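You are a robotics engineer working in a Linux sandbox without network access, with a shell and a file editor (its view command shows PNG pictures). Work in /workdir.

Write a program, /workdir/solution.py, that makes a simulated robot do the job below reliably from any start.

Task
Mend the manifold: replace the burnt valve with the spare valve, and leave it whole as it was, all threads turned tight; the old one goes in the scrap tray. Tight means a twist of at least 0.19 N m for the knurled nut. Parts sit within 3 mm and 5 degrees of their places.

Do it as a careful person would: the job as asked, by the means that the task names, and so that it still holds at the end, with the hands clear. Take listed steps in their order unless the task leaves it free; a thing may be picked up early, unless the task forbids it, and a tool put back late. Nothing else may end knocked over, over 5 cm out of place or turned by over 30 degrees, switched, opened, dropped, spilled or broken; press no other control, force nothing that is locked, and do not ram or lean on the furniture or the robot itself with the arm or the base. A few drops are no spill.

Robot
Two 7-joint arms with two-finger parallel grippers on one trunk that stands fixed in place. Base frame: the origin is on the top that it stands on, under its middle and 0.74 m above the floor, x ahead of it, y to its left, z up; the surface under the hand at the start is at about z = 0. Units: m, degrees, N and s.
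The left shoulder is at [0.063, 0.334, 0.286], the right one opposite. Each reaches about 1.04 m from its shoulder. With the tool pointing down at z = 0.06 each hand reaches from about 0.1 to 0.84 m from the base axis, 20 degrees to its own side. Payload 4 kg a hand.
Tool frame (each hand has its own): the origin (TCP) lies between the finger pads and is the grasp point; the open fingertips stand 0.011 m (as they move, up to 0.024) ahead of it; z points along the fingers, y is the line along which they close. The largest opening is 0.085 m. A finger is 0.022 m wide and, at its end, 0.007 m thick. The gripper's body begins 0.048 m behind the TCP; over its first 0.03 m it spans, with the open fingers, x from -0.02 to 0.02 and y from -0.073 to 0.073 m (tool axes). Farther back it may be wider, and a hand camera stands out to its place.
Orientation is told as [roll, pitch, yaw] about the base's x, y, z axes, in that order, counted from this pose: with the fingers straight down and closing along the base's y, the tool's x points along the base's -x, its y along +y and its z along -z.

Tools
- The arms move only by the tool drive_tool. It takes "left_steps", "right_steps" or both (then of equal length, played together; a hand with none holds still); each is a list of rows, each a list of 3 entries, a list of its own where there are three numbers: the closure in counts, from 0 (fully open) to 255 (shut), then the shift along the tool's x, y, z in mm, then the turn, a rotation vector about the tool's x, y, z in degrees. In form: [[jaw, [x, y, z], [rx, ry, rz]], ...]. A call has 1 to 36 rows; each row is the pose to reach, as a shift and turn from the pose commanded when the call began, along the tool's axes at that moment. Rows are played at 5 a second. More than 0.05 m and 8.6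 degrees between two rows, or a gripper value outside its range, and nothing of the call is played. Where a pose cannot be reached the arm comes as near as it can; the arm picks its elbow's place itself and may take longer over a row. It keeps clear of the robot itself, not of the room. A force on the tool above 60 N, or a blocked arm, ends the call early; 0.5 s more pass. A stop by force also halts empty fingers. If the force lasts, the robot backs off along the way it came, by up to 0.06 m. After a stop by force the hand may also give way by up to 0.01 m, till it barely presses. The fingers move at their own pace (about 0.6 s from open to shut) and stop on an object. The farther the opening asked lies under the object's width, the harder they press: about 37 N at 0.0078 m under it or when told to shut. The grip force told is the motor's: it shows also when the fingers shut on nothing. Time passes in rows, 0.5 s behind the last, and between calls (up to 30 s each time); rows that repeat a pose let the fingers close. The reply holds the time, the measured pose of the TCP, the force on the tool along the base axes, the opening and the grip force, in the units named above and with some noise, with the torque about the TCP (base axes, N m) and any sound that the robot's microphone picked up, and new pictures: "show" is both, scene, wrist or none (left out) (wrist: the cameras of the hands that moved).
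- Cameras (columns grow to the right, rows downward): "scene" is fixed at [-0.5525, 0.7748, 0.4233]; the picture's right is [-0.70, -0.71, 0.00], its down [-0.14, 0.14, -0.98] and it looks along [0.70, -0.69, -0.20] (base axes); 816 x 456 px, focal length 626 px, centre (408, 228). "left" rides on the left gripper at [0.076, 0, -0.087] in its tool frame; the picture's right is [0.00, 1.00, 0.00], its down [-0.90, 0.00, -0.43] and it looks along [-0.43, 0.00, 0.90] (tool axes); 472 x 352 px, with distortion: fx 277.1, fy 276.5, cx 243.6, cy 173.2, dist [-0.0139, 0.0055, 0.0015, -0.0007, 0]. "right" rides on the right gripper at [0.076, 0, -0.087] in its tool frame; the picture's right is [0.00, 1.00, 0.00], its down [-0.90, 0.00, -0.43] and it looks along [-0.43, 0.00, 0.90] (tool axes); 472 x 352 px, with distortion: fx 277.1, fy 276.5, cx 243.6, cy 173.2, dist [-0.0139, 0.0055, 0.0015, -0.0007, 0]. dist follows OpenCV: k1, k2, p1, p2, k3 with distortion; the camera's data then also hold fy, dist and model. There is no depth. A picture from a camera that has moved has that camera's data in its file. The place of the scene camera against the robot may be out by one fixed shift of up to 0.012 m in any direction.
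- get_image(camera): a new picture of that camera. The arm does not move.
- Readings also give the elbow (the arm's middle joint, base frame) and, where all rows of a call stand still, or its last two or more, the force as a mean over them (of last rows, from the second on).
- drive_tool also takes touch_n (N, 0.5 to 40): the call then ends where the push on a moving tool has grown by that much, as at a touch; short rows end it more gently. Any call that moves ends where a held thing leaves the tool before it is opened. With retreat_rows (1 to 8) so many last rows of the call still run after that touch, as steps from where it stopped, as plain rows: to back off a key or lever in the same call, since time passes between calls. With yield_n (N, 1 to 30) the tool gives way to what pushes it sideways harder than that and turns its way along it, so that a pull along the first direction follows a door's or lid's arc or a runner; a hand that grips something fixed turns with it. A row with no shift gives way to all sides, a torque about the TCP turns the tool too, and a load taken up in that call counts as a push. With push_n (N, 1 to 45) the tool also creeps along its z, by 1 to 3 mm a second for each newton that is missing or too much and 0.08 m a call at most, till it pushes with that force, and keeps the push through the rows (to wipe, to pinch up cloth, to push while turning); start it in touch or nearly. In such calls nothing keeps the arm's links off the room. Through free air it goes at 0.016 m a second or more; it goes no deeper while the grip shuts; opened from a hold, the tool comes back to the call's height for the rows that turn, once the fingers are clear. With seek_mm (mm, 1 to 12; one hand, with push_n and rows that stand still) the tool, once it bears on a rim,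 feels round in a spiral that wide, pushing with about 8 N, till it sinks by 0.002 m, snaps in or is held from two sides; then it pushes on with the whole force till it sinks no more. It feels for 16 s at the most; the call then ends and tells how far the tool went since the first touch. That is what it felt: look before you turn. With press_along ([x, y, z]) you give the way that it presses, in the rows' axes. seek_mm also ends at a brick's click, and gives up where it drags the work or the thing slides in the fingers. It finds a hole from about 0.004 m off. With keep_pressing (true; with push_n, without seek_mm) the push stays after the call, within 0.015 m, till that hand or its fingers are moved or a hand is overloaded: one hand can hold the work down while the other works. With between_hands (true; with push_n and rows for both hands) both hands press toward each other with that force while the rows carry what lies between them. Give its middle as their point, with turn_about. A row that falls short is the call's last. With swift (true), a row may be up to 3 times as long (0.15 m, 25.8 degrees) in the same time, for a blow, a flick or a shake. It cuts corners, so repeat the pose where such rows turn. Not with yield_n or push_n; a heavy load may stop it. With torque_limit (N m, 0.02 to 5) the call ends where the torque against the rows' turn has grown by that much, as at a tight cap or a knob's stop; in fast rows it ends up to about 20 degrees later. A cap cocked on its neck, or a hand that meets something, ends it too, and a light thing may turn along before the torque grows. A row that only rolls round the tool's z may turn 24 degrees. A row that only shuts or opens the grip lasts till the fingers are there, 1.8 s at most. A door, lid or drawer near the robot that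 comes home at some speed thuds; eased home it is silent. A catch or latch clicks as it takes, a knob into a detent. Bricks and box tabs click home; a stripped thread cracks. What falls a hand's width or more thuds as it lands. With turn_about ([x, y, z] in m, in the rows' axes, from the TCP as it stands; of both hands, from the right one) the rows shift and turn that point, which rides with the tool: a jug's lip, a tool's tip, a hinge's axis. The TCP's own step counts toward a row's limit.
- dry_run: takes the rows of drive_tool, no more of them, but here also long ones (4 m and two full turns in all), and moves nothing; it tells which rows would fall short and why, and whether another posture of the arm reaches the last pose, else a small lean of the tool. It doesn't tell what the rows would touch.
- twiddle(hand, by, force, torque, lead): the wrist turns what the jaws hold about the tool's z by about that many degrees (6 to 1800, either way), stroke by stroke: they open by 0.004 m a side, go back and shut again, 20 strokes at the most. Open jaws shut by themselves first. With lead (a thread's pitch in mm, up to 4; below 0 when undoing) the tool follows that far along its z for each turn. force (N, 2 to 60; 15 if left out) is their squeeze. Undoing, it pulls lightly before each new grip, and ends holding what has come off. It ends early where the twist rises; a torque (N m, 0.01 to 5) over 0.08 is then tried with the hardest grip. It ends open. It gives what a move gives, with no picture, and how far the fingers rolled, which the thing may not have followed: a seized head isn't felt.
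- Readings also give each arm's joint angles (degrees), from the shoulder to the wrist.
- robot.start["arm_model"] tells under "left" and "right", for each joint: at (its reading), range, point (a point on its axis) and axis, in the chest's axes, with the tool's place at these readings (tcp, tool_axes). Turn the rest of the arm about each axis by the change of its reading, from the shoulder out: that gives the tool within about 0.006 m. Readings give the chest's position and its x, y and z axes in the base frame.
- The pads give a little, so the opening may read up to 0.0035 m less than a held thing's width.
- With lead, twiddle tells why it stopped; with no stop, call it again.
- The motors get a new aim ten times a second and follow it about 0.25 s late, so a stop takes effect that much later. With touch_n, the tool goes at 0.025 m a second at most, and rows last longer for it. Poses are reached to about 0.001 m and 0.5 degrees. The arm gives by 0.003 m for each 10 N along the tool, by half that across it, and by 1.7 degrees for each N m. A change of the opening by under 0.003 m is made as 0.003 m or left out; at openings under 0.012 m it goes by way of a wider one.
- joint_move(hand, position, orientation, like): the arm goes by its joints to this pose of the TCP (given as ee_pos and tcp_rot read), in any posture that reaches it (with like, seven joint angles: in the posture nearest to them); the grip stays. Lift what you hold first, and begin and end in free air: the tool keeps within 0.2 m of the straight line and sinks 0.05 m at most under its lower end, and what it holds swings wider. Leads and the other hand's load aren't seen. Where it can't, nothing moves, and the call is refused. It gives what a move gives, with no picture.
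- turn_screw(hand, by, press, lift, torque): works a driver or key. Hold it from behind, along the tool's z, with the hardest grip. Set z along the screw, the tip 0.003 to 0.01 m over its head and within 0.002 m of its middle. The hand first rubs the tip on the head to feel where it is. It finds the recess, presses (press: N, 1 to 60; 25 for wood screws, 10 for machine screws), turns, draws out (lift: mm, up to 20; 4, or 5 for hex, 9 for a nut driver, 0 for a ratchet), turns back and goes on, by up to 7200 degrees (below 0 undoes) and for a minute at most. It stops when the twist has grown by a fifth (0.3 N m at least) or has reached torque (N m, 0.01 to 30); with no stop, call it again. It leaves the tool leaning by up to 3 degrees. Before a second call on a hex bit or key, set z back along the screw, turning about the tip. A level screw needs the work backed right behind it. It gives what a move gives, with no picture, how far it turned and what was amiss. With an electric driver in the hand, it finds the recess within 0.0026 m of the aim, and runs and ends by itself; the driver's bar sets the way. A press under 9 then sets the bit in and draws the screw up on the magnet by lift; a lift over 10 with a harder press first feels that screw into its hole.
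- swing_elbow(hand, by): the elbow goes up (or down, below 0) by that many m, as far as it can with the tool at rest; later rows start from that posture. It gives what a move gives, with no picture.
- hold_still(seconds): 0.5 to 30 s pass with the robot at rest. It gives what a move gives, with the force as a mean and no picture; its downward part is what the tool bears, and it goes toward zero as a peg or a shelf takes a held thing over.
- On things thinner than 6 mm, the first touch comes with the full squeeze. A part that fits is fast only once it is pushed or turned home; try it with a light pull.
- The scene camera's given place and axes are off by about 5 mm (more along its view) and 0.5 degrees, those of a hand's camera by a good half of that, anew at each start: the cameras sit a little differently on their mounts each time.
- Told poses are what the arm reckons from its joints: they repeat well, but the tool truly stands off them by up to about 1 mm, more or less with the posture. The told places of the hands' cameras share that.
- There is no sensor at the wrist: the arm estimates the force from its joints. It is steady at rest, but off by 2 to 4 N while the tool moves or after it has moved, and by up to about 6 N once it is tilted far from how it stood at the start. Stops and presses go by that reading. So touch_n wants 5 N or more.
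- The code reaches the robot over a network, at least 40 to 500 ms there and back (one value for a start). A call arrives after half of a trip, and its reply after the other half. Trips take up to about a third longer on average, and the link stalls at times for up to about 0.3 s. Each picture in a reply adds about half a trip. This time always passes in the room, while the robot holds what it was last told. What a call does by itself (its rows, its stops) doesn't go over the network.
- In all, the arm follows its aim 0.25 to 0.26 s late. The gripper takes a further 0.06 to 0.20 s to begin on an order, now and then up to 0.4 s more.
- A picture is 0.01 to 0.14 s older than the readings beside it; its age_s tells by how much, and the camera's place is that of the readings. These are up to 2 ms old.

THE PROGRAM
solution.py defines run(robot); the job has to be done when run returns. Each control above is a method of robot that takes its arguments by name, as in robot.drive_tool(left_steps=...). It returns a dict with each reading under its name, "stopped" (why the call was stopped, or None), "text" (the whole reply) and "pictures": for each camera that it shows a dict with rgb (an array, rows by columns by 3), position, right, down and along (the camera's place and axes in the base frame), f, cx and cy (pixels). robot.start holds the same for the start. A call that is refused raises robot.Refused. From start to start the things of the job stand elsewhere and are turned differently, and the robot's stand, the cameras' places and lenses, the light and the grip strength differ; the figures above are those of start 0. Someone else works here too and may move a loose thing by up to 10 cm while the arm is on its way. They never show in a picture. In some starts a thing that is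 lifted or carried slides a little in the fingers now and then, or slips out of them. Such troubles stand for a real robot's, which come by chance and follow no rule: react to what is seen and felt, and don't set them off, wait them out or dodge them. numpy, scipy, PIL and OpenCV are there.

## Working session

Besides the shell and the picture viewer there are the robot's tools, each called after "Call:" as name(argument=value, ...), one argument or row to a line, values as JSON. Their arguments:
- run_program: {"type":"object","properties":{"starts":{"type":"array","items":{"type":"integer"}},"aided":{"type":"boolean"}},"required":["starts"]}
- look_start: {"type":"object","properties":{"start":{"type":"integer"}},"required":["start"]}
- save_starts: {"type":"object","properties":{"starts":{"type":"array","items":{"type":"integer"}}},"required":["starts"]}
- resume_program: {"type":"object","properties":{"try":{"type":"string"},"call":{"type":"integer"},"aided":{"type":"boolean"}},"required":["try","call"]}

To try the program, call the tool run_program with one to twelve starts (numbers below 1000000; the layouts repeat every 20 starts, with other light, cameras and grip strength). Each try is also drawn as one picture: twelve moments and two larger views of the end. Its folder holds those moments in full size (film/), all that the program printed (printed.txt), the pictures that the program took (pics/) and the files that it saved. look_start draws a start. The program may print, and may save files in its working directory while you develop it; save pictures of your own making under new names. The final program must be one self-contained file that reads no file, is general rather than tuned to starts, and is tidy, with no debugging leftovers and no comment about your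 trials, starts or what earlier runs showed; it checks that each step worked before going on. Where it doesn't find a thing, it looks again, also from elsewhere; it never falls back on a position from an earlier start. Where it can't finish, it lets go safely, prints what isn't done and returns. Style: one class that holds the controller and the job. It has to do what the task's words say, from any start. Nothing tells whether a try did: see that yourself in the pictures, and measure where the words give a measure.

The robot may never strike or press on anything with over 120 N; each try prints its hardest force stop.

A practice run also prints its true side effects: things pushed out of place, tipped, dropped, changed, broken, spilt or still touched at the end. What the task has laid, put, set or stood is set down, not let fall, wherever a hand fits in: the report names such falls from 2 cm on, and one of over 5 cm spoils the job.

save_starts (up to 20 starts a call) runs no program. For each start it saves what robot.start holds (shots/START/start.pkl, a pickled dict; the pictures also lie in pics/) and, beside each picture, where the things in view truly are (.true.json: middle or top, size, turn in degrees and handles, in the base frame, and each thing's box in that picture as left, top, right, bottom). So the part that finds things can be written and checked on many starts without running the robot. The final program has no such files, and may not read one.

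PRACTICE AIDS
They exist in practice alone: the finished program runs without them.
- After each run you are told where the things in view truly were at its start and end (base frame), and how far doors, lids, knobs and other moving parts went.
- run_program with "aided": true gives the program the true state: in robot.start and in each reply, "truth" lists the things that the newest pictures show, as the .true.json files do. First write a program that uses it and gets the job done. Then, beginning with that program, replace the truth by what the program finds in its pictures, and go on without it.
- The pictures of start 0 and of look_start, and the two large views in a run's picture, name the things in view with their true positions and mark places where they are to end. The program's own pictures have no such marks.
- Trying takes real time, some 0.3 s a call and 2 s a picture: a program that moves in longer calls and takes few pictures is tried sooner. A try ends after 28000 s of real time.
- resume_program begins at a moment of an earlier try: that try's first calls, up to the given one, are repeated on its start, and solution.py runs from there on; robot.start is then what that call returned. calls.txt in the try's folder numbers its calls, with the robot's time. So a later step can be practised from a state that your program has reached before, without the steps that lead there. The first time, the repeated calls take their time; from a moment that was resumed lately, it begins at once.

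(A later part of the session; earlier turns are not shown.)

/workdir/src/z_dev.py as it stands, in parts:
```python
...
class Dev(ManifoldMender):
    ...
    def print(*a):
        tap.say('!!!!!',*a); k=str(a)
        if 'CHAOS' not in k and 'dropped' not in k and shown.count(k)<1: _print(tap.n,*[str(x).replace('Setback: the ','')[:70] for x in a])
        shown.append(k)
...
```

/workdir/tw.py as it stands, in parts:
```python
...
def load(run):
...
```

```bash
cd /workdir; cat src/a_head.py src/b_motion.py; cat src/z_dev.py
```

```text
"""Mends the valve manifold: takes the stack apart, swaps the burnt valve for the spare, and rebuilds it.

Poses are 4 x 4 matrices in the base frame. A hand's frame has its origin at the TCP, z pointing back up
the fingers and the camera on its -x side. A plate's frame has its origin on its underside, midway between
the rod holes, and x pointing to its fittings. Lengths are in metres and angles in degrees.
"""
from itertools import chain, product
from types import SimpleNamespace as Record

import cv2
import numpy as np
from numpy.linalg import inv, norm
from scipy.optimize import least_squares
from scipy.spatial.transform import Rotation

TOOL_AXES = np.diag([-1.0, 1.0, -1.0])

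# Labels for pixels: HIDDEN lies behind the hand, and KNOWN belongs to a thing that is not being sought.
TABLE, GREY, DARK, BLUE, GREEN, BROWN, BRASS, RED, HIDDEN, KNOWN = range(10)
MIXED = 8               # expected of a surface that has several colours
LIKENESS = np.array([  # rows: the colour expected; columns: the label seen
    [1.0, 0.1, 0.2, 0.0, 0.0, 0.5, 0.0, 0.7, 0.6, 1.0],
    [0.0, 1.0, 0.3, 0.0, 0.0, 0.0, 0.0, 0.0, 0.4, 0.4],
    [0.0, 0.3, 1.0, 0.4, 0.4, 0.3, 0.0, 0.0, 0.4, 0.4],
    [0.0, 0.0, 0.2, 1.0, 0.0, 0.0, 0.0, 0.0, 0.4, 0.4],
    [0.0, 0.0, 0.2, 0.0, 1.0, 0.0, 0.0, 0.0, 0.4, 0.4],
    [0.0, 0.0, 0.4, 0.0, 0.0, 1.0, 0.7, 0.2, 0.4, 0.4],
    [0.0, 0.0, 0.1, 0.0, 0.0, 0.5, 1.0, 0.0, 0.4, 0.4],
    [0.0, 0.0, 0.1, 0.0, 0.0, 0.2, 0.0, 1.0, 0.4, 0.4],
    [0.0, 0.9, 0.9, 1.0, 0.3, 1.0, 0.9, 0.1, 0.4, 0.4]])

# The manifold, in the frame of its foot; the stack is listed from the bottom up.
ROD_OFFSET = 0.028
ROD_TIP = 0.124
STACK_FOOT = 0.028
PLATE_PITCH = 0.017
COVER_TOP = 0.112
TRAY_FLOOR = 0.004
SEATED = 0.0035         # how near to its seat a part on the rods must be seen
SCRAP, SPARE, COVER, TRAY = "burnt valve", "spare valve", "end cover", "scrap tray"
STACK = ("lower valve", SCRAP, "feed plate", "grey valve", COVER)
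NUTS = {"first nut": ROD_OFFSET, "second nut": -ROD_OFFSET}
THREAD_PITCH = 0.001
THREAD_START = 0.118    # where a nut's underside rests on the rod before it is turned
TIGHT = 0.35            # N m, with a good margin over the twist asked for

# The robot.
SHOULDERS = {"left": np.array([0.06, 0.33, 0.286]), "right": np.array([0.06, -0.33, 0.286])}
OTHER = {"left": "right", "right": "left"}
WRIST = 0.31            # from the TCP back to the wrist's centre
FINGERTIP = 0.0225      # from the TCP to the tips of the fingers while they hold a part
SPREAD = 0.016          # how much wider than a part the fingers open to take it
CARRY = 0.18            # the TCP's height over the table's things
HIGH = 0.36             # and over anything tall
STROKE = 240            # how far the hand turns a nut before it takes a new grip
JAW_OPENINGS, JAW_COUNTS = (0, 0.0184, 0.0312, 0.0524, 0.0684, 0.0853), (255, 200, 160, 100, 50, 0)
LEVEL_POSTURE = [20, 30, 20, 130, -95, 100, 158]    # joint angles for a level hand that points at the other
CELL = 0.004            # the size of a cell in the map of the table
GRID_X, GRID_Y = np.arange(-0.1, 0.8, CELL), np.arange(-0.85, 0.85, CELL)
# High places from which a hand looks over the table: the arm, x, y and the heading.
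POSTS = [("right", 0.28, -0.6, 90), ("left", 0.38, 0.22, 90), ("left", 0.28, 0.06, 90), ("left", 0.28, -0.12, 90),
         ("left", 0.26, -0.28, 90), ("left", 0.46, -0.1, 150), ("left", 0.46, 0.3, 180), ("left", 0.3, 0.1, 230),
         ("right", 0.46, -0.5, 150), ("right", 0.36, -0.3, 270), ("left", 0.3, 0.55, 90)]


def pose(xyz=(0.0, 0.0, 0.0), yaw=0.0, pitch=0.0, roll=0.0):
    frame = np.eye(4)
    frame[:3, :3] = Rotation.from_euler("xyz", [roll, pitch, yaw], degrees=True).as_matrix()
    frame[:3, 3] = xyz
    return frame


def twist(vector):
    """The pose of a shift followed by a rotation vector."""
    frame = pose(vector[:3])
    frame[:3, :3] = Rotation.from_rotvec(vector[3:], degrees=True).as_matrix()
    return frame


def turn_of(frame):
    return Rotation.from_matrix(frame[:3, :3]).as_rotvec(degrees=True)


def heading(frame):
    return np.degrees(np.arctan2(-frame[0, 1], frame[1, 1]))


def tilt(frame):
    return np.degrees(np.arccos(np.clip(frame[2, 2], -1, 1)))


def wrapped(angle):
    return (angle + 180) % 360 - 180


def placed(frame, points):
    return points @ frame[:3, :3].T + frame[:3, 3]


def raised(frame, by):
    return pose((0, 0, by)) @ frame


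def backed(hand, height):
    """A hand's pose drawn up, and back as far as it leans, until the TCP is at that height."""
    return pose(np.r_[hand[:2, 2], 1] * (height - hand[2, 3])) @ hand


def apart(first, second):
    """The distance and the angle between two poses."""
    return norm(first[:3, 3] - second[:3, 3]), norm(turn_of(inv(first) @ second))


def circle(radius, count, z=0.0):
    angles = np.linspace(0, 2 * np.pi, count, endpoint=False)
    return np.stack([radius * np.cos(angles), radius * np.sin(angles), np.full(count, z)], axis=1)


def block(x0, x1, half_width, z0, z1, colour, y=0.0, contrast=1.0):
    """An upright prism; contrast is how surely its edges show in a picture."""
    outline = [(x0, y - half_width), (x1, y - half_width), (x1, y + half_width), (x0, y + half_width)]
    return Record(outline=np.array(outline), z0=z0, z1=z1, colour=colour, contrast=contrast)


def disc(x, radius, z0, z1, colour, contrast=1.0):
    return Record(outline=circle(radius, 20)[:, :2] + (x, 0), z0=z0, z1=z1, colour=colour, contrast=contrast)


def moved(prisms, x, z):
    return [Record(**{**vars(p), "outline": p.outline + (x, 0), "z0": p.z0 + z, "z1": p.z1 + z}) for p in prisms]


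def plate(colour, coil=None, fittings=()):
    """A plate of the stack as prisms, its body first. Prisms without height are holes."""
    foot, top = (0.001, 0.017) if fittings else (0, 0.0156)
    prisms = [block(-0.042, 0.042, 0.021, foot, top, colour)]
    prisms += [disc(x, 0.00355, z, z, None) for x in (-ROD_OFFSET, ROD_OFFSET) for z in (foot, top)]
    if fittings:
        prisms += [disc(x, 0.0056, top, top + 0.0007, DARK) for x in (-0.0132, 0, 0.0132)]
        prisms += [block(-0.019, 0.019, 0.006, 0, foot, None, contrast=0)]
        prisms += [block(0.042, 0.054, 0.005, 0.004, 0.014, MIXED, y, contrast=0) for y in fittings]
    if coil:
        prisms += [block(-0.0717, -0.042, 0.0168, 0.0016, 0.0151, coil),
                   block(-0.075, -0.0717, 0.006, 0.005, 0.011, None, contrast=0)]
    return prisms


def corners_of(prisms):
    return np.array([(*xy, z) for prism in prisms for xy in prism.outline for z in (prism.z0, prism.z1)])


def middle_of(name, frame):
    """The middle of a thing's body."""
    return placed(frame, corners_of(SHAPES[name][:1])).mean(axis=0)


def lying(name, turn):
    """A thing's pose when it lies at the origin, turned over by that angle: a nut about y, a plate about x."""
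    frame = pose(pitch=turn) @ pose((0, 0, -0.0118)) if name in NUTS else pose(roll=turn) @ pose((0, 0, -0.0085))
    return raised(frame, -placed(frame, corners_of(SHAPES[name]))[:, 2].min())


def turned_over(name, frame):
    """The quarter turn by which a part in that pose lies turned over."""
    return max(QUARTER_TURNS, key=lambda turn: lying(name, turn)[2, :3] @ frame[2, :3])


QUARTER_TURNS = (0, 180, 90, -90)
MEETING = {"left": pose((0.33, 0.1, HIGH), 90), "right": pose((0.33, -0.1, HIGH), 270)}
TWO_FITTINGS = (-0.009, 0.009)

NUT = [disc(0, 0.0134, 0.0066, 0.0169, BRASS), disc(0, 0.007, 0, 0.0066, BRASS, contrast=0.3),
       disc(0, 0.0033, 0.0169, 0.0169, None), disc(0, 0.0033, 0, 0, None)]
FOOT = [block(-0.0737, 0.0737, 0.044, 0, 0.009, GREY), block(-0.042, 0.042, 0.021, 0.009, STACK_FOOT, DARK)]
SHAPES = {
    "lower valve": plate(GREY, DARK, TWO_FITTINGS),
    "grey valve": plate(GREY, DARK, TWO_FITTINGS),
    SPARE: plate(BLUE, DARK, TWO_FITTINGS),
    SCRAP: plate(MIXED, BROWN, TWO_FITTINGS),
    "feed plate": plate(GREEN, None, (0.0,)),
    COVER: plate(GREY),
    "first nut": NUT,
    "second nut": NUT,
    TRAY: [block(-0.0895, 0.0895, 0.0545, 0, 0.03, RED, contrast=0.2),
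           block(-0.0895, 0.0895, 0.0545, 0.029, 0.03, None)],
    "foot": FOOT + [disc(x, 0.003, STACK_FOOT, ROD_TIP, GREY) for x in NUTS.values()],
}
SHAPES["manifold"] = (
    FOOT + [p for level, name in enumerate(STACK) for p in moved(SHAPES[name], 0, STACK_FOOT + level * PLATE_PITCH)]
    + [p for x in NUTS.values() for p in moved(NUT, x, COVER_TOP)])


class ManifoldMender:
    """The controller and the job. A step that goes amiss raises RuntimeError and is then tried anew."""

    def __init__(self, robot):
        self.robot = robot
        self.reply = robot.start
        self.side = "left"
        self.aims = {side: self.pose_in(robot.start, side) for side in SHOULDERS}
        self.jaws = {side: 0 for side in SHOULDERS}
        self.mounts = {side: np.eye(4) for side in SHOULDERS}   # each camera's error of place
        self.tints = {}                                         # the table's colour in each camera
        self.models = {name: self.build_model(prisms) for name, prisms in SHAPES.items()}
        self.cells = np.stack(np.meshgrid(GRID_X, GRID_Y, [0.0], indexing="ij"), axis=-1)[:, :, 0]
        self.ground = np.zeros(self.cells.shape[:2], bool)      # the cells seen to be table
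        self.places = {}                                        # where each thing was last seen or put
        self.seats = {}                                         # where each part belongs on the manifold
        self.fallen = set()                                     # parts that may lie any way up
        self.lost = set()                                       # parts that a search has missed
        self.fumbles = 0                                        # grasps that have failed in a row
        self.held = None
        self.grip = None                                        # the held part's pose in the hand's frame
        self.flip = 0                                           # the hand's heading against the manifold's

    # ------------------------------------------------------------------ moving an arm

    @staticmethod
    def pose_in(reply, side):
        roll, pitch, yaw = reply[side + "_tcp_rot"]
        return pose(reply[side + "_ee_pos"], yaw, pitch, roll)

    @property
    def hand(self):
        return self.pose_in(self.reply, self.side)

    @property
    def aim(self):
        return self.aims[self.side]

    @property
    def opening(self):
        return self.reply[self.side + "_opening"]

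    @staticmethod
    def jaw_for(opening):
        return round(float(np.interp(opening, JAW_OPENINGS, JAW_COUNTS)))

    @staticmethod
    def middle_yaw(side, hand):
        """The hand's heading at which the last joint is in the middle of its range."""
        outward = hand[..., :3, 3] + WRIST * hand[..., :3, 2] - SHOULDERS[side]
        return 180 + np.degrees(np.arctan2(outward[..., 1], outward[..., 0]))

    def path(self, start, end, step=0.04, turn=8.0):
        """Poses along a straight way, on which the hand turns through its range and never across its stop."""
        middles = [self.middle_yaw(self.side, frame) for frame in (start, end)]
        yaws = np.array([middle + wrapped(heading(frame) - middle) for middle, frame in zip(middles, (start, end))])
        leans = np.array([turn_of(pose(yaw=-yaw) @ frame) for yaw, frame in zip(yaws, (start, end))])
        places = np.array([start[:3, 3], end[:3, 3]])
        angle = abs(yaws[1] - yaws[0]) + norm(leans[1] - leans[0])
        count = int(np.ceil(max(norm(places[1] - places[0]) / step, angle / turn, 1)))
        mixes = [np.array([1 - share, share]) for share in np.arange(1, count + 1) / count]
        return [pose(mix @ places, mix @ yaws) @ twist(np.r_[0, 0, 0, mix @ leans]) for mix in mixes]

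    def rows(self, frames, jaws=None):
        rows, turn = [], np.zeros(3)
        for frame, jaw in zip(frames, jaws or [self.jaws[self.side]] * len(frames)):
            change = inv(self.aim) @ frame
            previous, turn = turn, turn_of(change)
            if norm(turn - previous) > 180:
                turn = turn * (1 - 360 / norm(turn))
            rows.append([jaw, (TOOL_AXES @ change[:3, 3] * 1000).tolist(), (TOOL_AXES @ turn).tolist()])
        return rows

    def drive(self, frames, jaws=None, **options):
        """Plays poses in one call and keeps track of the pose commanded; tells whether a touch ended it."""
        start, end = self.aim, frames[-1].copy()
        rows = self.rows(frames, jaws)
        self.reply = self.robot.drive_tool(**{self.side + "_steps": rows}, **options)
        self.jaws[self.side] = rows[-1][0]
        stop = self.reply["stopped"] or ""
        touched = "row's line" in stop
        if touched:
            way = end[:3, 3] - start[:3, 3]
            end[:3, 3] = start[:3, 3] + way * ((self.hand - start)[:3, 3] @ way) / (way @ way + 1e-12)
        self.aims[self.side] = self.hand if (stop and not touched) or "push_n" in options else end
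        self.check_hold()
        if stop and not options.keys() & {"touch_n", "push_n"}:
            raise RuntimeError("the arm was stopped: " + stop)
        return bool(stop)

    def settle(self, reply):
        """Takes note of where a call that moves by itself has left the hand."""
        self.reply = reply
        self.aims[self.side] = self.hand
        self.check_hold()

    def check_hold(self):
        if self.held and (self.opening < 0.011 or "left the tool" in (self.reply["stopped"] or "")):
            name, self.held = self.held, None
            self.places[name] = self.hand @ self.grip
            self.fallen.add(name)
            raise RuntimeError(f"the {name} slipped out of the fingers")

    def move(self, target, step=0.04):
        """Goes straight to a pose through free air."""
        for _ in range(3):
            frames = self.path(self.aim, target, step)
            for first in range(0, len(frames), 30):
                self.drive(frames[first:first + 30])
            distance, angle = apart(self.hand, target)
            if distance < 0.0017 and angle < 1:
                return
            self.aims[self.side] = self.hand
        if distance > 0.004 or angle > 2:
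            raise RuntimeError("the hand did not get where it was sent")

    def feel_to(self, target, force, step=0.004):
        """Goes straight towards a pose until something is touched; tells whether anything was."""
        return self.drive(self.path(self.aim, target, step)[:36], touch_n=force)

    def open_to(self, opening):
        self.held = None
        self.drive([self.aim], [self.jaw_for(opening)])

    def close_on(self, name, width):
        self.drive([self.aim], [255])
        if not -0.004 < self.opening - width < 0.002:
            raise RuntimeError(f"the fingers did not close on the {name}")
        self.held, self.grip = name, inv(self.hand) @ self.places[name]
        if name in NUTS:
            self.grip = self.grip @ pose(yaw=heading(inv(self.grip)))

    def rise(self):
        """Draws the hand back to carrying height, and sets it upright if the robot itself is in its way."""
        if self.aim[2, 3] < CARRY - 0.002:
            self.drive(self.path(self.aim, backed(self.aim, CARRY), 0.015 if self.held else 0.03))
            if apart(self.hand, self.aim)[0] > 0.004:
                self.aims[self.side] = self.hand
                self.move(pose((*self.aim[:2, 3], CARRY), heading(self.aim)))

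    def aloft(self, hand):
        """The hand set upright over all things, and drawn in as far as the arm's length demands."""
        high = pose((*hand[:2, 3], max(HIGH, hand[2, 3])), heading(hand))
        *outward, up = high[:3, 3] + (0, 0, WRIST) - SHOULDERS[self.side]
        stretch = np.clip(norm(outward), 0.25, np.sqrt(0.7 ** 2 - up ** 2))
        return pose(np.r_[outward, 0] * (stretch / norm(outward) - 1)) @ high

    def frames_along(self, stations, step, turn):
        legs = zip([self.aim, *stations], stations)
        return [frame for start, end in legs for frame in self.path(start, end, step, turn)]

    def route(self, target, obstacles):
        """Stations on a clear way to a pose at carrying height: straight, with the hand upright, or over everything."""
        points = self.hand_points(self.opening, self.held)
        upright = [pose(frame[:3, 3], heading(frame)) for frame in (self.aim, target)]
        for stations in ([target], [*upright, target]):
            room = self.clearance(np.array(self.frames_along(stations, 0.02, 15)), points, obstacles)
            if room.min() >= max(CELL, min(0.012, room[0], room[-1])):
                return stations
        return [self.aloft(self.aim), self.aloft(target), target]

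    def travel(self, target):
        self.rise()
        for station in self.route(target, self.obstacles(self.held)):
            self.move(station)

    def reaches(self, *stations):
        """Whether the working arm can go through these poses from where it is."""
        frames = self.frames_along(stations, 0.15, 30)
        frames = frames[::-1][::1 + len(frames) // 37][::-1]
        try:
            return "every row is in reach" in self.robot.dry_run(**{self.side + "_steps": self.rows(frames)})["text"]
        except self.robot.Refused:
            return False

    @staticmethod
    def rest_pose(side):
        return next(pose((x, y, HIGH), yaw) for owner, x, y, yaw in POSTS if owner == side)

    def use(self, side):
        """Makes an arm the working one, after the other has gone out of the way."""
        if side == self.side:
            return
        rest = self.rest_pose(self.side)
        self.rise()
        if self.reaches(*self.route(rest, self.obstacles(self.held))):
            self.travel(rest)
        else:
            self.drive(self.path(self.aim, self.aloft(self.aim)))
            self.swing_to(rest)
        self.untwist()
        self.side = side

    def swing_to(self, target, posture=None):
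        """Goes by the joints to a pose high in free air, in the posture given or else the plain one, elbow up."""
        middle, mirror = self.middle_yaw(self.side, target), 1 if self.side == "left" else -1
        plain = [mirror * (180 - middle), 10, 0, 90, 0, 90, mirror * wrapped(middle - heading(target))]
        angles = Rotation.from_matrix(target[:3, :3]).as_euler("xyz", degrees=True)
        try:
            self.settle(self.robot.joint_move(hand=self.side, position=target[:3, 3].tolist(),
                                              orientation=angles.tolist(), like=posture or plain))
        except self.robot.Refused:
            self.move(target)

    def unfold_arms(self):
        """Lifts both hands and brings the arms into their plain posture."""
        for self.side in ("left", "right"):
            if self.aim[2, 3] < HIGH + 0.02:
                self.drive(self.path(self.aim, backed(self.aim, HIGH + 0.02)))
        for self.side in ("right", "left"):
            self.swing_to(self.rest_pose(self.side))

    def untwist(self):
        """Brings the arm back into its plain posture if it has drifted out of it; tells whether it had."""
        if abs(self.reply[self.side + "_joint angles"][2]) < 50 and not self.wound_up():
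            return False
        self.rise()
        self.settle(self.robot.swing_elbow(hand=self.side, by=0.3))
        if self.wound_up():
            self.drive(self.path(self.aim, self.aloft(self.aim)))
        for target in (self.aloft(self.aim), self.rest_pose(self.side), self.rest_pose(self.side)):
            if self.wound_up():
                self.swing_to(target)
        return True

    def wound_up(self):
        joints = self.reply[self.side + "_joint angles"]
        return abs(joints[0]) > 135 or max(abs(joints[2]), abs(joints[4])) > 110 or joints[5] < 0


# ---- development harness
import pickle, time, traceback, functools
class Tap:
    def __init__(s, robot):
        s.r=robot; s.start=robot.start; s.Refused=robot.Refused; s.n=0; s.f=open('log.txt','w'); s.truth=robot.start.get('truth'); s.t=0
        s.log=[('start',None,s.strip(robot.start))]
    def strip(s,r):
        r=dict(r); r['pictures']={k:{a:b for a,b in p.items() if a!='rgb'} for k,p in (r.get('pictures') or {}).items()}; return r
    def say(s,*a): s.f.write(' '.join(map(str,a))+'\n')
    def __getattr__(s,name):
        def call(**k):
            s.n+=1
            try: r=getattr(s.r,name)(**k)
            except s.Refused as e:
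                s.log.append((name,k,str(e))); s.say(s.n,name,'REFUSED',e); raise
            s.log.append((name,k,s.strip(r)))
            if r.get('pictures'): s.truth=r.get('truth')
            h=k.get('hand') or ('left' if 'left_steps' in k else 'right')
            opt={a:b for a,b in k.items() if 'steps' not in a and a not in('hand','position','orientation','like')}
            if name=='dry_run': s.say(s.n,'dry',h,r['text'][:200].replace('\n',' '))
            else:
                s.t=r['time_s']
                ex={a:v for a,v in r.items() if not a.startswith(('left','right','chest','truth','pictures','text','stopped','time_s','stops so'))}
                s.say(s.n,name[:5],h[0],len(k.get(h+'_steps',[])),r['time_s'],r[h+'_ee_pos'],r[h+'_tcp_rot'],'F',r[h+'_contact_force'],'o',r[h+'_opening'],'q',[round(q) for q in r[h+'_joint angles']],opt or '',(r['stopped'] or '')[:110],ex or '')
            return r
        return call
def fmt(T): return '%s y%.1f t%.1f'%(np.round(T[:3,3]*1000,1).tolist(),heading(T),tilt(T))
class Dev(ManifoldMender):
    def true(s,name,T):
        n='knurled nut' if name in NUTS else name
        c=[t for t in (s.robot.truth or []) if t['name']==n and 'centre' in t]
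        if not c: return ''
        off={'end cover':0,'feed plate':0.006,'knurled nut':0,'scrap tray':0}.get(n,-0.0105)
        mine=placed(T,np.array([off,0,0.0085 if n!='scrap tray' else 0.015]))
        t=min(c,key=lambda t:norm(t['centre']-mine))
        return 'ERR %s dyaw %.1f ttilt %s'%(np.round((mine-t['centre'])*1000,1).tolist(),0 if name in NUTS else wrapped(heading(T)-t['yaw']-180),t['tilt'])
    def locate(s,view,name,*a,**k):
        o=super().locate(view,name,*a,**k)
        s.robot.say('   LOC',name,*( [fmt(o.frame),'e%.2f c%.2f'%(o.edges,o.colours),s.true(name,o.frame)] if o else ['none'])); return o
    def refine(s,*a):
        o=super().refine(*a); s.fits=getattr(s,'fits',[])+[o]; return o
    def best(s):
        o=max(s.fits,key=lambda o:o.edges); return 'n%d e%.2f c%.2f'%(len(s.fits),o.edges,o.colours)
    def measure_grip(s):
        s.fits=[]
        try: return super().measure_grip()
        finally:
            if s.fits: s.robot.say('   GRIP',s.held,fmt(s.grip),s.best(),s.true(s.held,s.hand@s.grip))
    def see_on_rods(s,name):
        s.fits=[]; o=super().see_on_rods(name)
        s.robot.say('   RODS',name,'none' if o is None else fmt(inv(s.seats[name])@o),s.best(),'' if o is None else s.true(name,o)); return o
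    def measure_manifold(s):
        super().measure_manifold(); s.robot.say('   MANIFOLD',fmt(s.places['foot']),np.round(s.mounts['left'][:3,3]*1000,1),np.round(turn_of(s.mounts['left']),2))
    def plan_grasp(s,name):
        o=super().plan_grasp(name); s.robot.say('   GRASP',name,s.side,'none' if o is None else fmt(o)); return o
    def plan_drag(s,name):
        o=super().plan_drag(name); s.robot.say('   DRAG',name,s.side,fmt(o[0]),o[1].round(3)); return o
    def plan_spot(s,*a):
        o=super().plan_spot(*a); s.robot.say('   SPOT',s.held,fmt(o)); return o
    def attempt(s,action,name):
        s.robot.say('=====',action.__name__,name); return super().attempt(action,name)
_print=print
def run(robot):
    global print
    tap=Tap(robot)
    shown=[]
    def print(*a):
        tap.say('!!!!!',*a); k=str(a)
        if 'CHAOS' not in k and 'dropped' not in k and shown.count(k)<1: _print(tap.n,*[str(x).replace('Setback: the ','')[:70] for x in a])
        shown.append(k)
    d=Dev(tap)
    try: d.run()
    except Exception: tap.say(traceback.format_exc()); _print('CRASH',traceback.format_exc()[-300:])
    finally:
        pickle.dump(tap.log,open('calls.pkl','wb')); tap.f.close(); cv2.imwrite('ground.png',np.uint8(d.ground)*255)
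```

```bash
cd /workdir; ls runs | tail -30; grep -n -i "twiddle" runs/021_start77/log.txt | cut -c1-420
```

```text
019_start42
019_start43
019_start44
019_start45
019_start46
019_start47
019_start48
019_start49
019_start50
019_start51
020_start52
020_start53
020_start54
020_start55
020_start56
020_start57
020_start58
020_start59
020_start73
020_start75
020_start77
020_start79
021_start58
021_start61
021_start63
021_start66
021_start69
021_start71
021_start75
021_start77
```

```bash
cd /workdir; grep -n " twidd " runs/021_start77/log.txt | cut -c1-420; python3 - <<'E'
import pickle
L=pickle.load(open('runs/021_start77/calls.pkl','rb'))
for i,(n,k,r) in enumerate(L):
    if n=='twiddle':
        print(i,k,{a:v for a,v in r.items() if not a.startswith(('right','chest','truth','pictures','left_joint','left_elbow'))}); print()
E
```

```text
396:293 twidd l 0 732.8 [0.2402, 0.078, 0.1384] [-0.2, 0.3, 86.8] F [1.5, -0.4, -2.5] o 0.0392 q [25, 19, -36, 125, 18, 40, 20] {'by': 540, 'force': 20, 'torque': 0.35, 'lead': 1.0} the twist at the wrist rose to the torque asked for {'fingers rolled': 278.0, 'strokes': 4}
398:295 twidd l 0 746.5 [0.2398, 0.0787, 0.1403] [0.0, -0.2, 120.3] F [1.5, -0.3, -1.9] o 0.0403 q [32, 18, -28, 124, 12, 41, -8] {'by': 540, 'force': 20, 'torque': 0.35, 'lead': 1.0} the twist at the wrist rose to the torque asked for {'fingers rolled': 2.0, 'strokes': 2}
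469:350 twidd l 0 915.9 [0.2401, 0.022, 0.138] [0.2, -0.1, 74.0] F [1.4, 0.3, -0.7] o 0.0392 q [36, 24, -31, 117, 17, 44, 29] {'by': 540, 'force': 20, 'torque': 0.35, 'lead': 1.0} the twist at the wrist rose to the torque asked for {'fingers rolled': 275.0, 'strokes': 4}
471:352 twidd l 0 949.9 [0.2403, 0.0219, 0.1409] [-0.1, 0.1, 65.1] F [0.9, -1.6, -2.3] o 0.0409 q [33, 24, -34, 116, 19, 45, 36] {'by': 540, 'force': 20, 'torque': 0.35, 'lead': 1.0} the twist at the wrist rose to the torque asked for {'fingers rolled': 294.0, 'strokes': 4}
473:354 twidd l 0 980.9 [0.2403, 0.0224, 0.1405] [0.1, -0.4, 69.4] F [0.8, -1.0, -1.6] o 0.0403 q [34, 24, -33, 116, 19, 45, 32] {'by': 540, 'force': 20, 'torque': 0.35, 'lead': 1.0} the twist at the wrist rose to the torque asked for {'fingers rolled': 230.0, 'strokes': 4}
475:356 twidd l 0 996.1 [0.2404, 0.0222, 0.1398] [0.0, 0.0, 97.9] F [-1.0, -0.1, -0.7] o 0.0403 q [40, 22, -26, 117, 14, 44, 8] {'by': 540, 'force': 20, 'torque': 0.35, 'lead': 1.0} the twist at the wrist rose to the torque asked for {'fingers rolled': 21.0, 'strokes': 2}
477:358 twidd l 0 1025.3 [0.2401, 0.0216, 0.1406] [0.0, -0.2, 67.7] F [0.7, -1.1, -0.9] o 0.0403 q [34, 24, -34, 116, 19, 45, 33] {'by': 540, 'force': 20, 'torque': 0.35, 'lead': 1.0} the twist at the wrist rose to the torque asked for {'fingers rolled': 230.0, 'strokes': 4}
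479:360 twidd l 0 1050.9 [0.2401, 0.022, 0.1398] [-0.1, 0.2, 36.3] F [0.9, 0.6, 0.0] o 0.0403 q [27, 26, -43, 116, 25, 46, 59] {'by': 540, 'force': 20, 'torque': 0.35, 'lead': 1.0} the twist at the wrist rose to the torque asked for {'fingers rolled': 77.0, 'strokes': 4}
490:369 twidd l 0 1097.2 [0.2405, 0.022, 0.1407] [-0.2, 0.3, -25.4] F [1.2, 0.5, -1.1] o 0.0403 q [14, 38, -68, 116, 43, 57, 101] {'by': 540, 'force': 20, 'torque': 0.35, 'lead': 1.0} the twist at the wrist rose to the torque asked for {'fingers rolled': 196.0, 'strokes': 4}
492:371 twidd l 0 1125.7 [0.2399, 0.0217, 0.1396] [-0.1, 0.1, 31.4] F [-1.1, -2.0, -1.1] o 0.0403 q [22, 29, -51, 116, 31, 48, 58] {'by': 540, 'force': 20, 'torque': 0.35, 'lead': 1.0} the twist at the wrist rose to the torque asked for {'fingers rolled': 77.0, 'strokes': 4}
494:373 twidd l 0 1157.2 [0.24, 0.0217, 0.1408] [0.0, -0.3, 64.4] F [2.0, -0.2, -2.5] o 0.0403 q [30, 26, -40, 116, 23, 46, 32] {'by': 540, 'force': 20, 'torque': 0.35, 'lead': 1.0} the twist at the wrist rose to the torque asked for {'fingers rolled': 230.0, 'strokes': 4}
496:375 twidd l 0 1170.9 [0.2397, 0.0228, 0.1397] [0.1, -0.1, 121.5] F [0.6, 0.2, -3.8] o 0.0403 q [40, 22, -24, 117, 13, 44, -14] {'by': 540, 'force': 20, 'torque': 0.35, 'lead': 1.0} the twist at the wrist rose to the torque asked for {'fingers rolled': 0.0, 'strokes': 2}
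293 {'hand': 'left', 'by': 540, 'force': 20, 'torque': 0.35, 'lead': 1.0} {'stopped': 'the twist at the wrist rose to the torque asked for', 'text': 'time_s: 732.8\nleft_ee_pos: [0.2402, 0.078, 0.1384]\nleft_tcp_rot: [-0.2, 0.3, 86.8]\nleft_contact_force: [1.5, -0.4, -2.5]\nleft_mean force: [1.6, -0.37, -2.55]\nleft_torque: [0.07, 0.35, 0.04]\nleft_opening: 0.0392\nleft_grip_force: 0.2\nleft_joint angles: [24.8, 19.2, -36.5, 124.9, 17.6, 40.5, 19.9]\nleft_elbow: [0.1851, 0.2792, 0.684]\nright_ee_pos: [0.2804, -0.6002, 0.3605]\nright_tcp_rot: [0.1, 0.0, 90.0]\nright_contact_force: [1.1, 1.3, -0.6]\nright_mean force: [1.02, 1.27, -0.52]\nright_torque: [-0.14, 0.15, 0.08]\nright_opening: 0.0851\nright_grip_force: 0.1\nright_joint angles: [-45.3, 4.8, 6.3, 91.6, -0.4, 83.7, -38.5]\nright_elbow: [0.0811, -0.3591, 0.7051]\nchest position: [-0.0001, 0.0001, 0.2859]\nchest axes: [[1.0, 0.0, 0.0], [0.0, 1.0, 0.0], [0.0, 0.0, 1.0]]\nfingers rolled: 278.0\nstrokes: 4\nstopped: the twist at the wrist rose to the torque asked for', 'time_s': 732.8, 'left_ee_pos': [0.2402, 0.078, 0.1384], 'left_tcp_rot': [-0.2, 0.3, 86.8], 'left_contact_force': [1.5, -0.4, -2.5], 'left_mean force': [1.6, -0.37, -2.55], 'left_torque': [0.07, 0.35, 0.04], 'left_opening': 0.0392, 'left_grip_force': 0.2, 'fingers rolled': 278.0, 'strokes': 4}

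295 {'hand': 'left', 'by': 540, 'force': 20, 'torque': 0.35, 'lead': 1.0} {'stopped': 'the twist at the wrist rose to the torque asked for', 'text': 'time_s: 746.5\nleft_ee_pos: [0.2398, 0.0787, 0.1403]\nleft_tcp_rot: [0.0, -0.2, 120.3]\nleft_contact_force: [1.5, -0.3, -1.9]\nleft_mean force: [1.4, -0.24, -1.84]\nleft_torque: [0.22, 0.35, -0.14]\nleft_opening: 0.0403\nleft_grip_force: 0.0\nleft_joint angles: [31.5, 17.6, -27.8, 124.5, 12.4, 40.8, -8.0]\nleft_elbow: [0.169, 0.2699, 0.6879]\nright_ee_pos: [0.2804, -0.6002, 0.3605]\nright_tcp_rot: [0.1, 0.0, 90.0]\nright_contact_force: [0.9, 1.3, -0.5]\nright_mean force: [0.89, 1.3, -0.47]\nright_torque: [-0.15, 0.12, 0.08]\nright_opening: 0.0851\nright_grip_force: 0.0\nright_joint angles: [-45.3, 4.8, 6.3, 91.6, -0.4, 83.7, -38.5]\nright_elbow: [0.0811, -0.3591, 0.7051]\nchest position: [-0.0001, 0.0001, 0.2859]\nchest axes: [[1.0, 0.0, 0.0], [0.0, 1.0, 0.0], [0.0, 0.0, 1.0]]\nfingers rolled: 2.0\nstrokes: 2\nstopped: the twist at the wrist rose to the torque asked for', 'time_s': 746.5, 'left_ee_pos': [0.2398, 0.0787, 0.1403], 'left_tcp_rot': [0.0, -0.2, 120.3], 'left_contact_force': [1.5, -0.3, -1.9], 'left_mean force': [1.4, -0.24, -1.84], 'left_torque': [0.22, 0.35, -0.14], 'left_opening': 0.0403, 'left_grip_force': 0.0, 'fingers rolled': 2.0, 'strokes': 2}

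350 {'hand': 'left', 'by': 540, 'force': 20, 'torque': 0.35, 'lead': 1.0} {'stopped': 'the twist at the wrist rose to the torque asked for', 'text': 'time_s: 915.9\nleft_ee_pos: [0.2401, 0.022, 0.138]\nleft_tcp_rot: [0.2, -0.1, 74.0]\nleft_contact_force: [1.4, 0.3, -0.7]\nleft_mean force: [1.36, 0.51, -0.99]\nleft_torque: [-0.13, 0.4, 0.06]\nleft_opening: 0.0392\nleft_grip_force: 0.0\nleft_joint angles: [35.9, 23.8, -30.8, 116.6, 17.1, 44.2, 28.9]\nleft_elbow: [0.199, 0.2369, 0.6722]\nright_ee_pos: [0.2804, -0.6002, 0.3605]\nright_tcp_rot: [0.1, 0.0, 90.0]\nright_contact_force: [0.8, 0.9, -0.3]\nright_mean force: [0.75, 0.93, -0.29]\nright_torque: [-0.08, 0.12, 0.08]\nright_opening: 0.0851\nright_grip_force: 0.1\nright_joint angles: [-45.2, 4.8, 6.3, 91.6, -0.4, 83.7, -38.5]\nright_elbow: [0.0819, -0.3591, 0.7049]\nchest position: [-0.0001, 0.0001, 0.2859]\nchest axes: [[1.0, 0.0, 0.0], [0.0, 1.0, 0.0], [0.0, 0.0, 1.0]]\nfingers rolled: 275.0\nstrokes: 4\nstopped: the twist at the wrist rose to the torque asked for', 'time_s': 915.9, 'left_ee_pos': [0.2401, 0.022, 0.138], 'left_tcp_rot': [0.2, -0.1, 74.0], 'left_contact_force': [1.4, 0.3, -0.7], 'left_mean force': [1.36, 0.51, -0.99], 'left_torque': [-0.13, 0.4, 0.06], 'left_opening': 0.0392, 'left_grip_force': 0.0, 'fingers rolled': 275.0, 'strokes': 4}

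352 {'hand': 'left', 'by': 540, 'force': 20, 'torque': 0.35, 'lead': 1.0} {'stopped': 'the twist at the wrist rose to the torque asked for', 'text': 'time_s: 949.9\nleft_ee_pos: [0.2403, 0.0219, 0.1409]\nleft_tcp_rot: [-0.1, 0.1, 65.1]\nleft_contact_force: [0.9, -1.6, -2.3]\nleft_mean force: [0.77, -1.73, -2.47]\nleft_torque: [0.22, 0.22, -0.05]\nleft_opening: 0.0409\nleft_grip_force: 0.0\nleft_joint angles: [33.4, 24.0, -34.2, 116.5, 18.9, 44.7, 36.0]\nleft_elbow: [0.203, 0.2427, 0.6719]\nright_ee_pos: [0.2804, -0.6002, 0.3605]\nright_tcp_rot: [0.1, 0.0, 90.0]\nright_contact_force: [0.7, 0.7, -0.1]\nright_mean force: [0.68, 0.71, -0.07]\nright_torque: [-0.06, 0.1, 0.07]\nright_opening: 0.0851\nright_grip_force: 0.1\nright_joint angles: [-45.2, 4.8, 6.3, 91.6, -0.4, 83.7, -38.5]\nright_elbow: [0.0819, -0.3591, 0.7049]\nchest position: [-0.0001, 0.0001, 0.2859]\nchest axes: [[1.0, 0.0, 0.0], [0.0, 1.0, 0.0], [0.0, 0.0, 1.0]]\nfingers rolled: 294.0\nstrokes: 4\nstopped: the twist at the wrist rose to the torque asked for', 'time_s': 949.9, 'left_ee_pos': [0.2403, 0.0219, 0.1409], 'left_tcp_rot': [-0.1, 0.1, 65.1], 'left_contact_force': [0.9, -1.6, -2.3], 'left_mean force': [0.77, -1.73, -2.47], 'left_torque': [0.22, 0.22, -0.05], 'left_opening': 0.0409, 'left_grip_force': 0.0, 'fingers rolled': 294.0, 'strokes': 4}

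354 {'hand': 'left', 'by': 540, 'force': 20, 'torque': 0.35, 'lead': 1.0} {'stopped': 'the twist at the wrist rose to the torque asked for', 'text': 'time_s: 980.9\nleft_ee_pos: [0.2403, 0.0224, 0.1405]\nleft_tcp_rot: [0.1, -0.4, 69.4]\nleft_contact_force: [0.8, -1.0, -1.6]\nleft_mean force: [0.82, -1.04, -1.5]\nleft_torque: [0.14, 0.28, -0.07]\nleft_opening: 0.0403\nleft_grip_force: 0.0\nleft_joint angles: [34.3, 24.1, -33.4, 116.2, 18.7, 45.3, 31.7]\nleft_elbow: [0.203, 0.24, 0.6708]\nright_ee_pos: [0.2804, -0.6002, 0.3605]\nright_tcp_rot: [0.1, 0.0, 90.0]\nright_contact_force: [0.6, 0.5, 0.1]\nright_mean force: [0.63, 0.55, 0.07]\nright_torque: [-0.05, 0.09, 0.05]\nright_opening: 0.0851\nright_grip_force: 0.0\nright_joint angles: [-45.2, 4.8, 6.4, 91.6, -0.4, 83.7, -38.5]\nright_elbow: [0.0819, -0.3591, 0.7049]\nchest position: [-0.0001, 0.0001, 0.2859]\nchest axes: [[1.0, 0.0, 0.0], [0.0, 1.0, 0.0], [0.0, 0.0, 1.0]]\nfingers rolled: 230.0\nstrokes: 4\nstopped: the twist at the wrist rose to the torque asked for', 'time_s': 980.9, 'left_ee_pos': [0.2403, 0.0224, 0.1405], 'left_tcp_rot': [0.1, -0.4, 69.4], 'left_contact_force': [0.8, -1.0, -1.6], 'left_mean force': [0.82, -1.04, -1.5], 'left_torque': [0.14, 0.28, -0.07], 'left_opening': 0.0403, 'left_grip_force': 0.0, 'fingers rolled': 230.0, 'strokes': 4}

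356 {'hand': 'left', 'by': 540, 'force': 20, 'torque': 0.35, 'lead': 1.0} {'stopped': 'the twist at the wrist rose to the torque asked for', 'text': 'time_s: 996.1\nleft_ee_pos: [0.2404, 0.0222, 0.1398]\nleft_tcp_rot: [0.0, 0.0, 97.9]\nleft_contact_force: [-1.0, -0.1, -0.7]\nleft_mean force: [-1.0, -0.24, -0.6]\nleft_torque: [0.0, 0.0, 0.0]\nleft_opening: 0.0403\nleft_grip_force: 0.1\nleft_joint angles: [39.5, 22.5, -26.0, 116.8, 14.0, 43.6, 8.2]\nleft_elbow: [0.186, 0.2339, 0.6759]\nright_ee_pos: [0.2804, -0.6002, 0.3605]\nright_tcp_rot: [0.1, 0.0, 90.0]\nright_contact_force: [0.7, 0.6, 0.0]\nright_mean force: [0.7, 0.55, 0.01]\nright_torque: [-0.06, 0.09, 0.06]\nright_opening: 0.0851\nright_grip_force: 0.1\nright_joint angles: [-45.2, 4.8, 6.4, 91.6, -0.4, 83.7, -38.5]\nright_elbow: [0.0819, -0.3591, 0.7049]\nchest position: [-0.0001, 0.0001, 0.2859]\nchest axes: [[1.0, 0.0, 0.0], [0.0, 1.0, 0.0], [0.0, 0.0, 1.0]]\nfingers rolled: 21.0\nstrokes: 2\nstopped: the twist at the wrist rose to the torque asked for', 'time_s': 996.1, 'left_ee_pos': [0.2404, 0.0222, 0.1398], 'left_tcp_rot': [0.0, 0.0, 97.9], 'left_contact_force': [-1.0, -0.1, -0.7], 'left_mean force': [-1.0, -0.24, -0.6], 'left_torque': [0.0, 0.0, 0.0], 'left_opening': 0.0403, 'left_grip_force': 0.1, 'fingers rolled': 21.0, 'strokes': 2}

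358 {'hand': 'left', 'by': 540, 'force': 20, 'torque': 0.35, 'lead': 1.0} {'stopped': 'the twist at the wrist rose to the torque asked for', 'text': 'time_s: 1025.3\nleft_ee_pos: [0.2401, 0.0216, 0.1406]\nleft_tcp_rot: [0.0, -0.2, 67.7]\nleft_contact_force: [0.7, -1.1, -0.9]\nleft_mean force: [0.67, -1.08, -0.77]\nleft_torque: [0.14, 0.28, -0.01]\nleft_opening: 0.0403\nleft_grip_force: 0.0\nleft_joint angles: [33.6, 24.2, -34.4, 116.2, 19.2, 45.2, 32.8]\nleft_elbow: [0.2048, 0.242, 0.6711]\nright_ee_pos: [0.2804, -0.6002, 0.3605]\nright_tcp_rot: [0.1, 0.0, 90.0]\nright_contact_force: [0.8, 0.5, 0.0]\nright_mean force: [0.73, 0.57, 0.03]\nright_torque: [-0.06, 0.09, 0.05]\nright_opening: 0.0851\nright_grip_force: 0.1\nright_joint angles: [-45.2, 4.8, 6.4, 91.6, -0.4, 83.7, -38.4]\nright_elbow: [0.0819, -0.3591, 0.7049]\nchest position: [-0.0001, 0.0001, 0.2859]\nchest axes: [[1.0, 0.0, 0.0], [0.0, 1.0, 0.0], [0.0, 0.0, 1.0]]\nfingers rolled: 230.0\nstrokes: 4\nstopped: the twist at the wrist rose to the torque asked for', 'time_s': 1025.3, 'left_ee_pos': [0.2401, 0.0216, 0.1406], 'left_tcp_rot': [0.0, -0.2, 67.7], 'left_contact_force': [0.7, -1.1, -0.9], 'left_mean force': [0.67, -1.08, -0.77], 'left_torque': [0.14, 0.28, -0.01], 'left_opening': 0.0403, 'left_grip_force': 0.0, 'fingers rolled': 230.0, 'strokes': 4}

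360 {'hand': 'left', 'by': 540, 'force': 20, 'torque': 0.35, 'lead': 1.0} {'stopped': 'the twist at the wrist rose to the torque asked for', 'text': 'time_s: 1050.9\nleft_ee_pos: [0.2401, 0.022, 0.1398]\nleft_tcp_rot: [-0.1, 0.2, 36.3]\nleft_contact_force: [0.9, 0.6, 0.0]\nleft_mean force: [0.81, 0.64, 0.03]\nleft_torque: [-0.08, 0.29, -0.02]\nleft_opening: 0.0403\nleft_grip_force: 0.1\nleft_joint angles: [27.3, 26.5, -43.1, 116.4, 24.7, 46.2, 58.9]\nleft_elbow: [0.227, 0.2521, 0.664]\nright_ee_pos: [0.2804, -0.6002, 0.3605]\nright_tcp_rot: [0.1, 0.0, 90.0]\nright_contact_force: [0.8, 0.5, 0.0]\nright_mean force: [0.8, 0.48, 0.03]\nright_torque: [-0.06, 0.09, 0.05]\nright_opening: 0.0851\nright_grip_force: 0.1\nright_joint angles: [-45.2, 4.8, 6.4, 91.6, -0.4, 83.7, -38.5]\nright_elbow: [0.0819, -0.3591, 0.7049]\nchest position: [-0.0001, 0.0001, 0.2859]\nchest axes: [[1.0, 0.0, 0.0], [0.0, 1.0, 0.0], [0.0, 0.0, 1.0]]\nfingers rolled: 77.0\nstrokes: 4\nstopped: the twist at the wrist rose to the torque asked for', 'time_s': 1050.9, 'left_ee_pos': [0.2401, 0.022, 0.1398], 'left_tcp_rot': [-0.1, 0.2, 36.3], 'left_contact_force': [0.9, 0.6, 0.0], 'left_mean force': [0.81, 0.64, 0.03], 'left_torque': [-0.08, 0.29, -0.02], 'left_opening': 0.0403, 'left_grip_force': 0.1, 'fingers rolled': 77.0, 'strokes': 4}

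369 {'hand': 'left', 'by': 540, 'force': 20, 'torque': 0.35, 'lead': 1.0} {'stopped': 'the twist at the wrist rose to the torque asked for', 'text': 'time_s: 1097.2\nleft_ee_pos: [0.2405, 0.022, 0.1407]\nleft_tcp_rot: [-0.2, 0.3, -25.4]\nleft_contact_force: [1.2, 0.5, -1.1]\nleft_mean force: [1.28, 0.5, -1.07]\nleft_torque: [-0.08, 0.35, -0.01]\nleft_opening: 0.0403\nleft_grip_force: 0.1\nleft_joint angles: [13.7, 38.5, -68.1, 115.7, 43.3, 56.7, 101.4]\nleft_elbow: [0.3119, 0.2779, 0.6189]\nright_ee_pos: [0.2804, -0.6002, 0.3605]\nright_tcp_rot: [0.1, 0.0, 90.0]\nright_contact_force: [0.9, 0.7, 0.1]\nright_mean force: [0.91, 0.64, 0.07]\nright_torque: [-0.08, 0.11, 0.04]\nright_opening: 0.0851\nright_grip_force: 0.0\nright_joint angles: [-45.2, 4.8, 6.4, 91.6, -0.4, 83.7, -38.4]\nright_elbow: [0.0819, -0.3591, 0.7049]\nchest position: [-0.0001, 0.0001, 0.2859]\nchest axes: [[1.0, 0.0, 0.0], [0.0, 1.0, 0.0], [0.0, 0.0, 1.0]]\nfingers rolled: 196.0\nstrokes: 4\nstopped: the twist at the wrist rose to the torque asked for', 'time_s': 1097.2, 'left_ee_pos': [0.2405, 0.022, 0.1407], 'left_tcp_rot': [-0.2, 0.3, -25.4], 'left_contact_force': [1.2, 0.5, -1.1], 'left_mean force': [1.28, 0.5, -1.07], 'left_torque': [-0.08, 0.35, -0.01], 'left_opening': 0.0403, 'left_grip_force': 0.1, 'fingers rolled': 196.0, 'strokes': 4}

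371 {'hand': 'left', 'by': 540, 'force': 20, 'torque': 0.35, 'lead': 1.0} {'stopped': 'the twist at the wrist rose to the torque asked for', 'text': 'time_s: 1125.7\nleft_ee_pos: [0.2399, 0.0217, 0.1396]\nleft_tcp_rot: [-0.1, 0.1, 31.4]\nleft_contact_force: [-1.1, -2.0, -1.1]\nleft_mean force: [-1.23, -2.0, -1.1]\nleft_torque: [0.34, 0.02, -0.02]\nleft_opening: 0.0403\nleft_grip_force: 0.1\nleft_joint angles: [22.4, 29.4, -51.1, 116.3, 30.7, 48.4, 57.6]\nleft_elbow: [0.2498, 0.2601, 0.6551]\nright_ee_pos: [0.2804, -0.6002, 0.3605]\nright_tcp_rot: [0.1, 0.0, 90.0]\nright_contact_force: [0.8, 0.6, 0.1]\nright_mean force: [0.87, 0.56, 0.15]\nright_torque: [-0.08, 0.09, 0.06]\nright_opening: 0.0851\nright_grip_force: 0.1\nright_joint angles: [-45.2, 4.8, 6.4, 91.6, -0.4, 83.7, -38.4]\nright_elbow: [0.0819, -0.3591, 0.7049]\nchest position: [-0.0001, 0.0001, 0.2859]\nchest axes: [[1.0, 0.0, 0.0], [0.0, 1.0, 0.0], [0.0, 0.0, 1.0]]\nfingers rolled: 77.0\nstrokes: 4\nstopped: the twist at the wrist rose to the torque asked for', 'time_s': 1125.7, 'left_ee_pos': [0.2399, 0.0217, 0.1396], 'left_tcp_rot': [-0.1, 0.1, 31.4], 'left_contact_force': [-1.1, -2.0, -1.1], 'left_mean force': [-1.23, -2.0, -1.1], 'left_torque': [0.34, 0.02, -0.02], 'left_opening': 0.0403, 'left_grip_force': 0.1, 'fingers rolled': 77.0, 'strokes': 4}

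373 {'hand': 'left', 'by': 540, 'force': 20, 'torque': 0.35, 'lead': 1.0} {'stopped': 'the twist at the wrist rose to the torque asked for', 'text': 'time_s: 1157.2\nleft_ee_pos: [0.24, 0.0217, 0.1408]\nleft_tcp_rot: [0.0, -0.3, 64.4]\nleft_contact_force: [2.0, -0.2, -2.5]\nleft_mean force: [2.07, -0.19, -2.39]\nleft_torque: [0.07, 0.34, 0.01]\nleft_opening: 0.0403\nleft_grip_force: 0.1\nleft_joint angles: [29.9, 25.6, -39.9, 116.1, 23.0, 46.2, 32.3]\nleft_elbow: [0.2179, 0.2469, 0.667]\nright_ee_pos: [0.2804, -0.6002, 0.3605]\nright_tcp_rot: [0.1, 0.0, 90.0]\nright_contact_force: [0.7, 0.7, 0.3]\nright_mean force: [0.73, 0.77, 0.27]\nright_torque: [-0.1, 0.08, 0.04]\nright_opening: 0.0851\nright_grip_force: 0.0\nright_joint angles: [-45.2, 4.8, 6.4, 91.6, -0.4, 83.7, -38.4]\nright_elbow: [0.0819, -0.3591, 0.7049]\nchest position: [-0.0001, 0.0001, 0.2859]\nchest axes: [[1.0, 0.0, 0.0], [0.0, 1.0, 0.0], [0.0, 0.0, 1.0]]\nfingers rolled: 230.0\nstrokes: 4\nstopped: the twist at the wrist rose to the torque asked for', 'time_s': 1157.2, 'left_ee_pos': [0.24, 0.0217, 0.1408], 'left_tcp_rot': [0.0, -0.3, 64.4], 'left_contact_force': [2.0, -0.2, -2.5], 'left_mean force': [2.07, -0.19, -2.39], 'left_torque': [0.07, 0.34, 0.01], 'left_opening': 0.0403, 'left_grip_force': 0.1, 'fingers rolled': 230.0, 'strokes': 4}

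375 {'hand': 'left', 'by': 540, 'force': 20, 'torque': 0.35, 'lead': 1.0} {'stopped': 'the twist at the wrist rose to the torque asked for', 'text': 'time_s: 1170.9\nleft_ee_pos: [0.2397, 0.0228, 0.1397]\nleft_tcp_rot: [0.1, -0.1, 121.5]\nleft_contact_force: [0.6, 0.2, -3.8]\nleft_mean force: [0.68, 0.24, -3.83]\nleft_torque: [0.0, 0.23, 0.04]\nleft_opening: 0.0403\nleft_grip_force: 0.1\nleft_joint angles: [40.5, 22.3, -24.5, 116.8, 13.0, 43.7, -14.4]\nleft_elbow: [0.1831, 0.2319, 0.676]\nright_ee_pos: [0.2804, -0.6002, 0.3605]\nright_tcp_rot: [0.1, 0.0, 90.0]\nright_contact_force: [0.9, 0.8, 0.2]\nright_mean force: [0.82, 0.81, 0.26]\nright_torque: [-0.11, 0.09, 0.05]\nright_opening: 0.0851\nright_grip_force: 0.1\nright_joint angles: [-45.2, 4.8, 6.4, 91.6, -0.4, 83.7, -38.4]\nright_elbow: [0.0819, -0.3591, 0.7049]\nchest position: [-0.0001, 0.0001, 0.2859]\nchest axes: [[1.0, 0.0, 0.0], [0.0, 1.0, 0.0], [0.0, 0.0, 1.0]]\nfingers rolled: 0.0\nstrokes: 2\nstopped: the twist at the wrist rose to the torque asked for', 'time_s': 1170.9, 'left_ee_pos': [0.2397, 0.0228, 0.1397], 'left_tcp_rot': [0.1, -0.1, 121.5], 'left_contact_force': [0.6, 0.2, -3.8], 'left_mean force': [0.68, 0.24, -3.83], 'left_torque': [0.0, 0.23, 0.04], 'left_opening': 0.0403, 'left_grip_force': 0.1, 'fingers rolled': 0.0, 'strokes': 2}
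```

```bash
cd /workdir; python3 - <<'E'
import pickle,glob,re
for d in sorted(glob.glob('runs/019_*')+glob.glob('runs/020_*')+glob.glob('runs/021_*')):
    try: L=pickle.load(open(d+'/calls.pkl','rb'))
    except Exception as e: print(d,e); continue
    out=[];last=-9
    for i,(n,k,r) in enumerate(L):
        if n=='twiddle' and isinstance(r,dict):
            if i-last>4: out.append('|')
            last=i
            st=r['stopped'] or 'None'
            out.append('%d%s'%(r['fingers rolled'],'' if 'rose to the torque' in st else '('+st[:40]+')'))
    print(d[5:],' '.join(out))
E
```

```text
019_start40 | 248 57 2 | 264 1
019_start41 | 258 2 | 274 211 15
019_start42 | 249 2 | 264 2
019_start43 | 268 11 | 265 12
019_start44 | 258 2 | 274 11
019_start45 | 258 2 | 274 160 450 16
019_start46 | 248 2 | 265 10
019_start47 | 259 2 | 274 2
019_start48 | 249 1 | 264 2
019_start49 | 255 2 | 264 11
019_start50 | 248 58 10 | 265 1
019_start51 | 248 7 | 264 11
020_start52 | 249 2 | 255 11
020_start53 | 258 2 | 274 2
020_start54 | 249 2 | 264 2
020_start55 | 249 57 10 | 264 1
020_start56 | 374 1 | 275 2
020_start57 | 253 1 | 269 2
020_start58 | 249 8
020_start59 | 255 2 | 264 2
020_start73 | 258 1 | 274 2
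020_start75 | 249 71 57 2 | 264 1
020_start77 | 253 2 | 274 67 11
020_start79 | 248 1 | 264 2
021_start58 | 248 15 | 280 200 200 2
021_start61 | 258 57 57 1 | 249 1
021_start63 | 467 220 2 | 259 10
021_start66 
021_start69 | 248 1 | 264 36 2
021_start71 | 248 2 | 264 2
021_start75 | 274 1 | 264 2
021_start77 | 278 2 | 275 294 230 21 230 77 | 196 77 230 0
```

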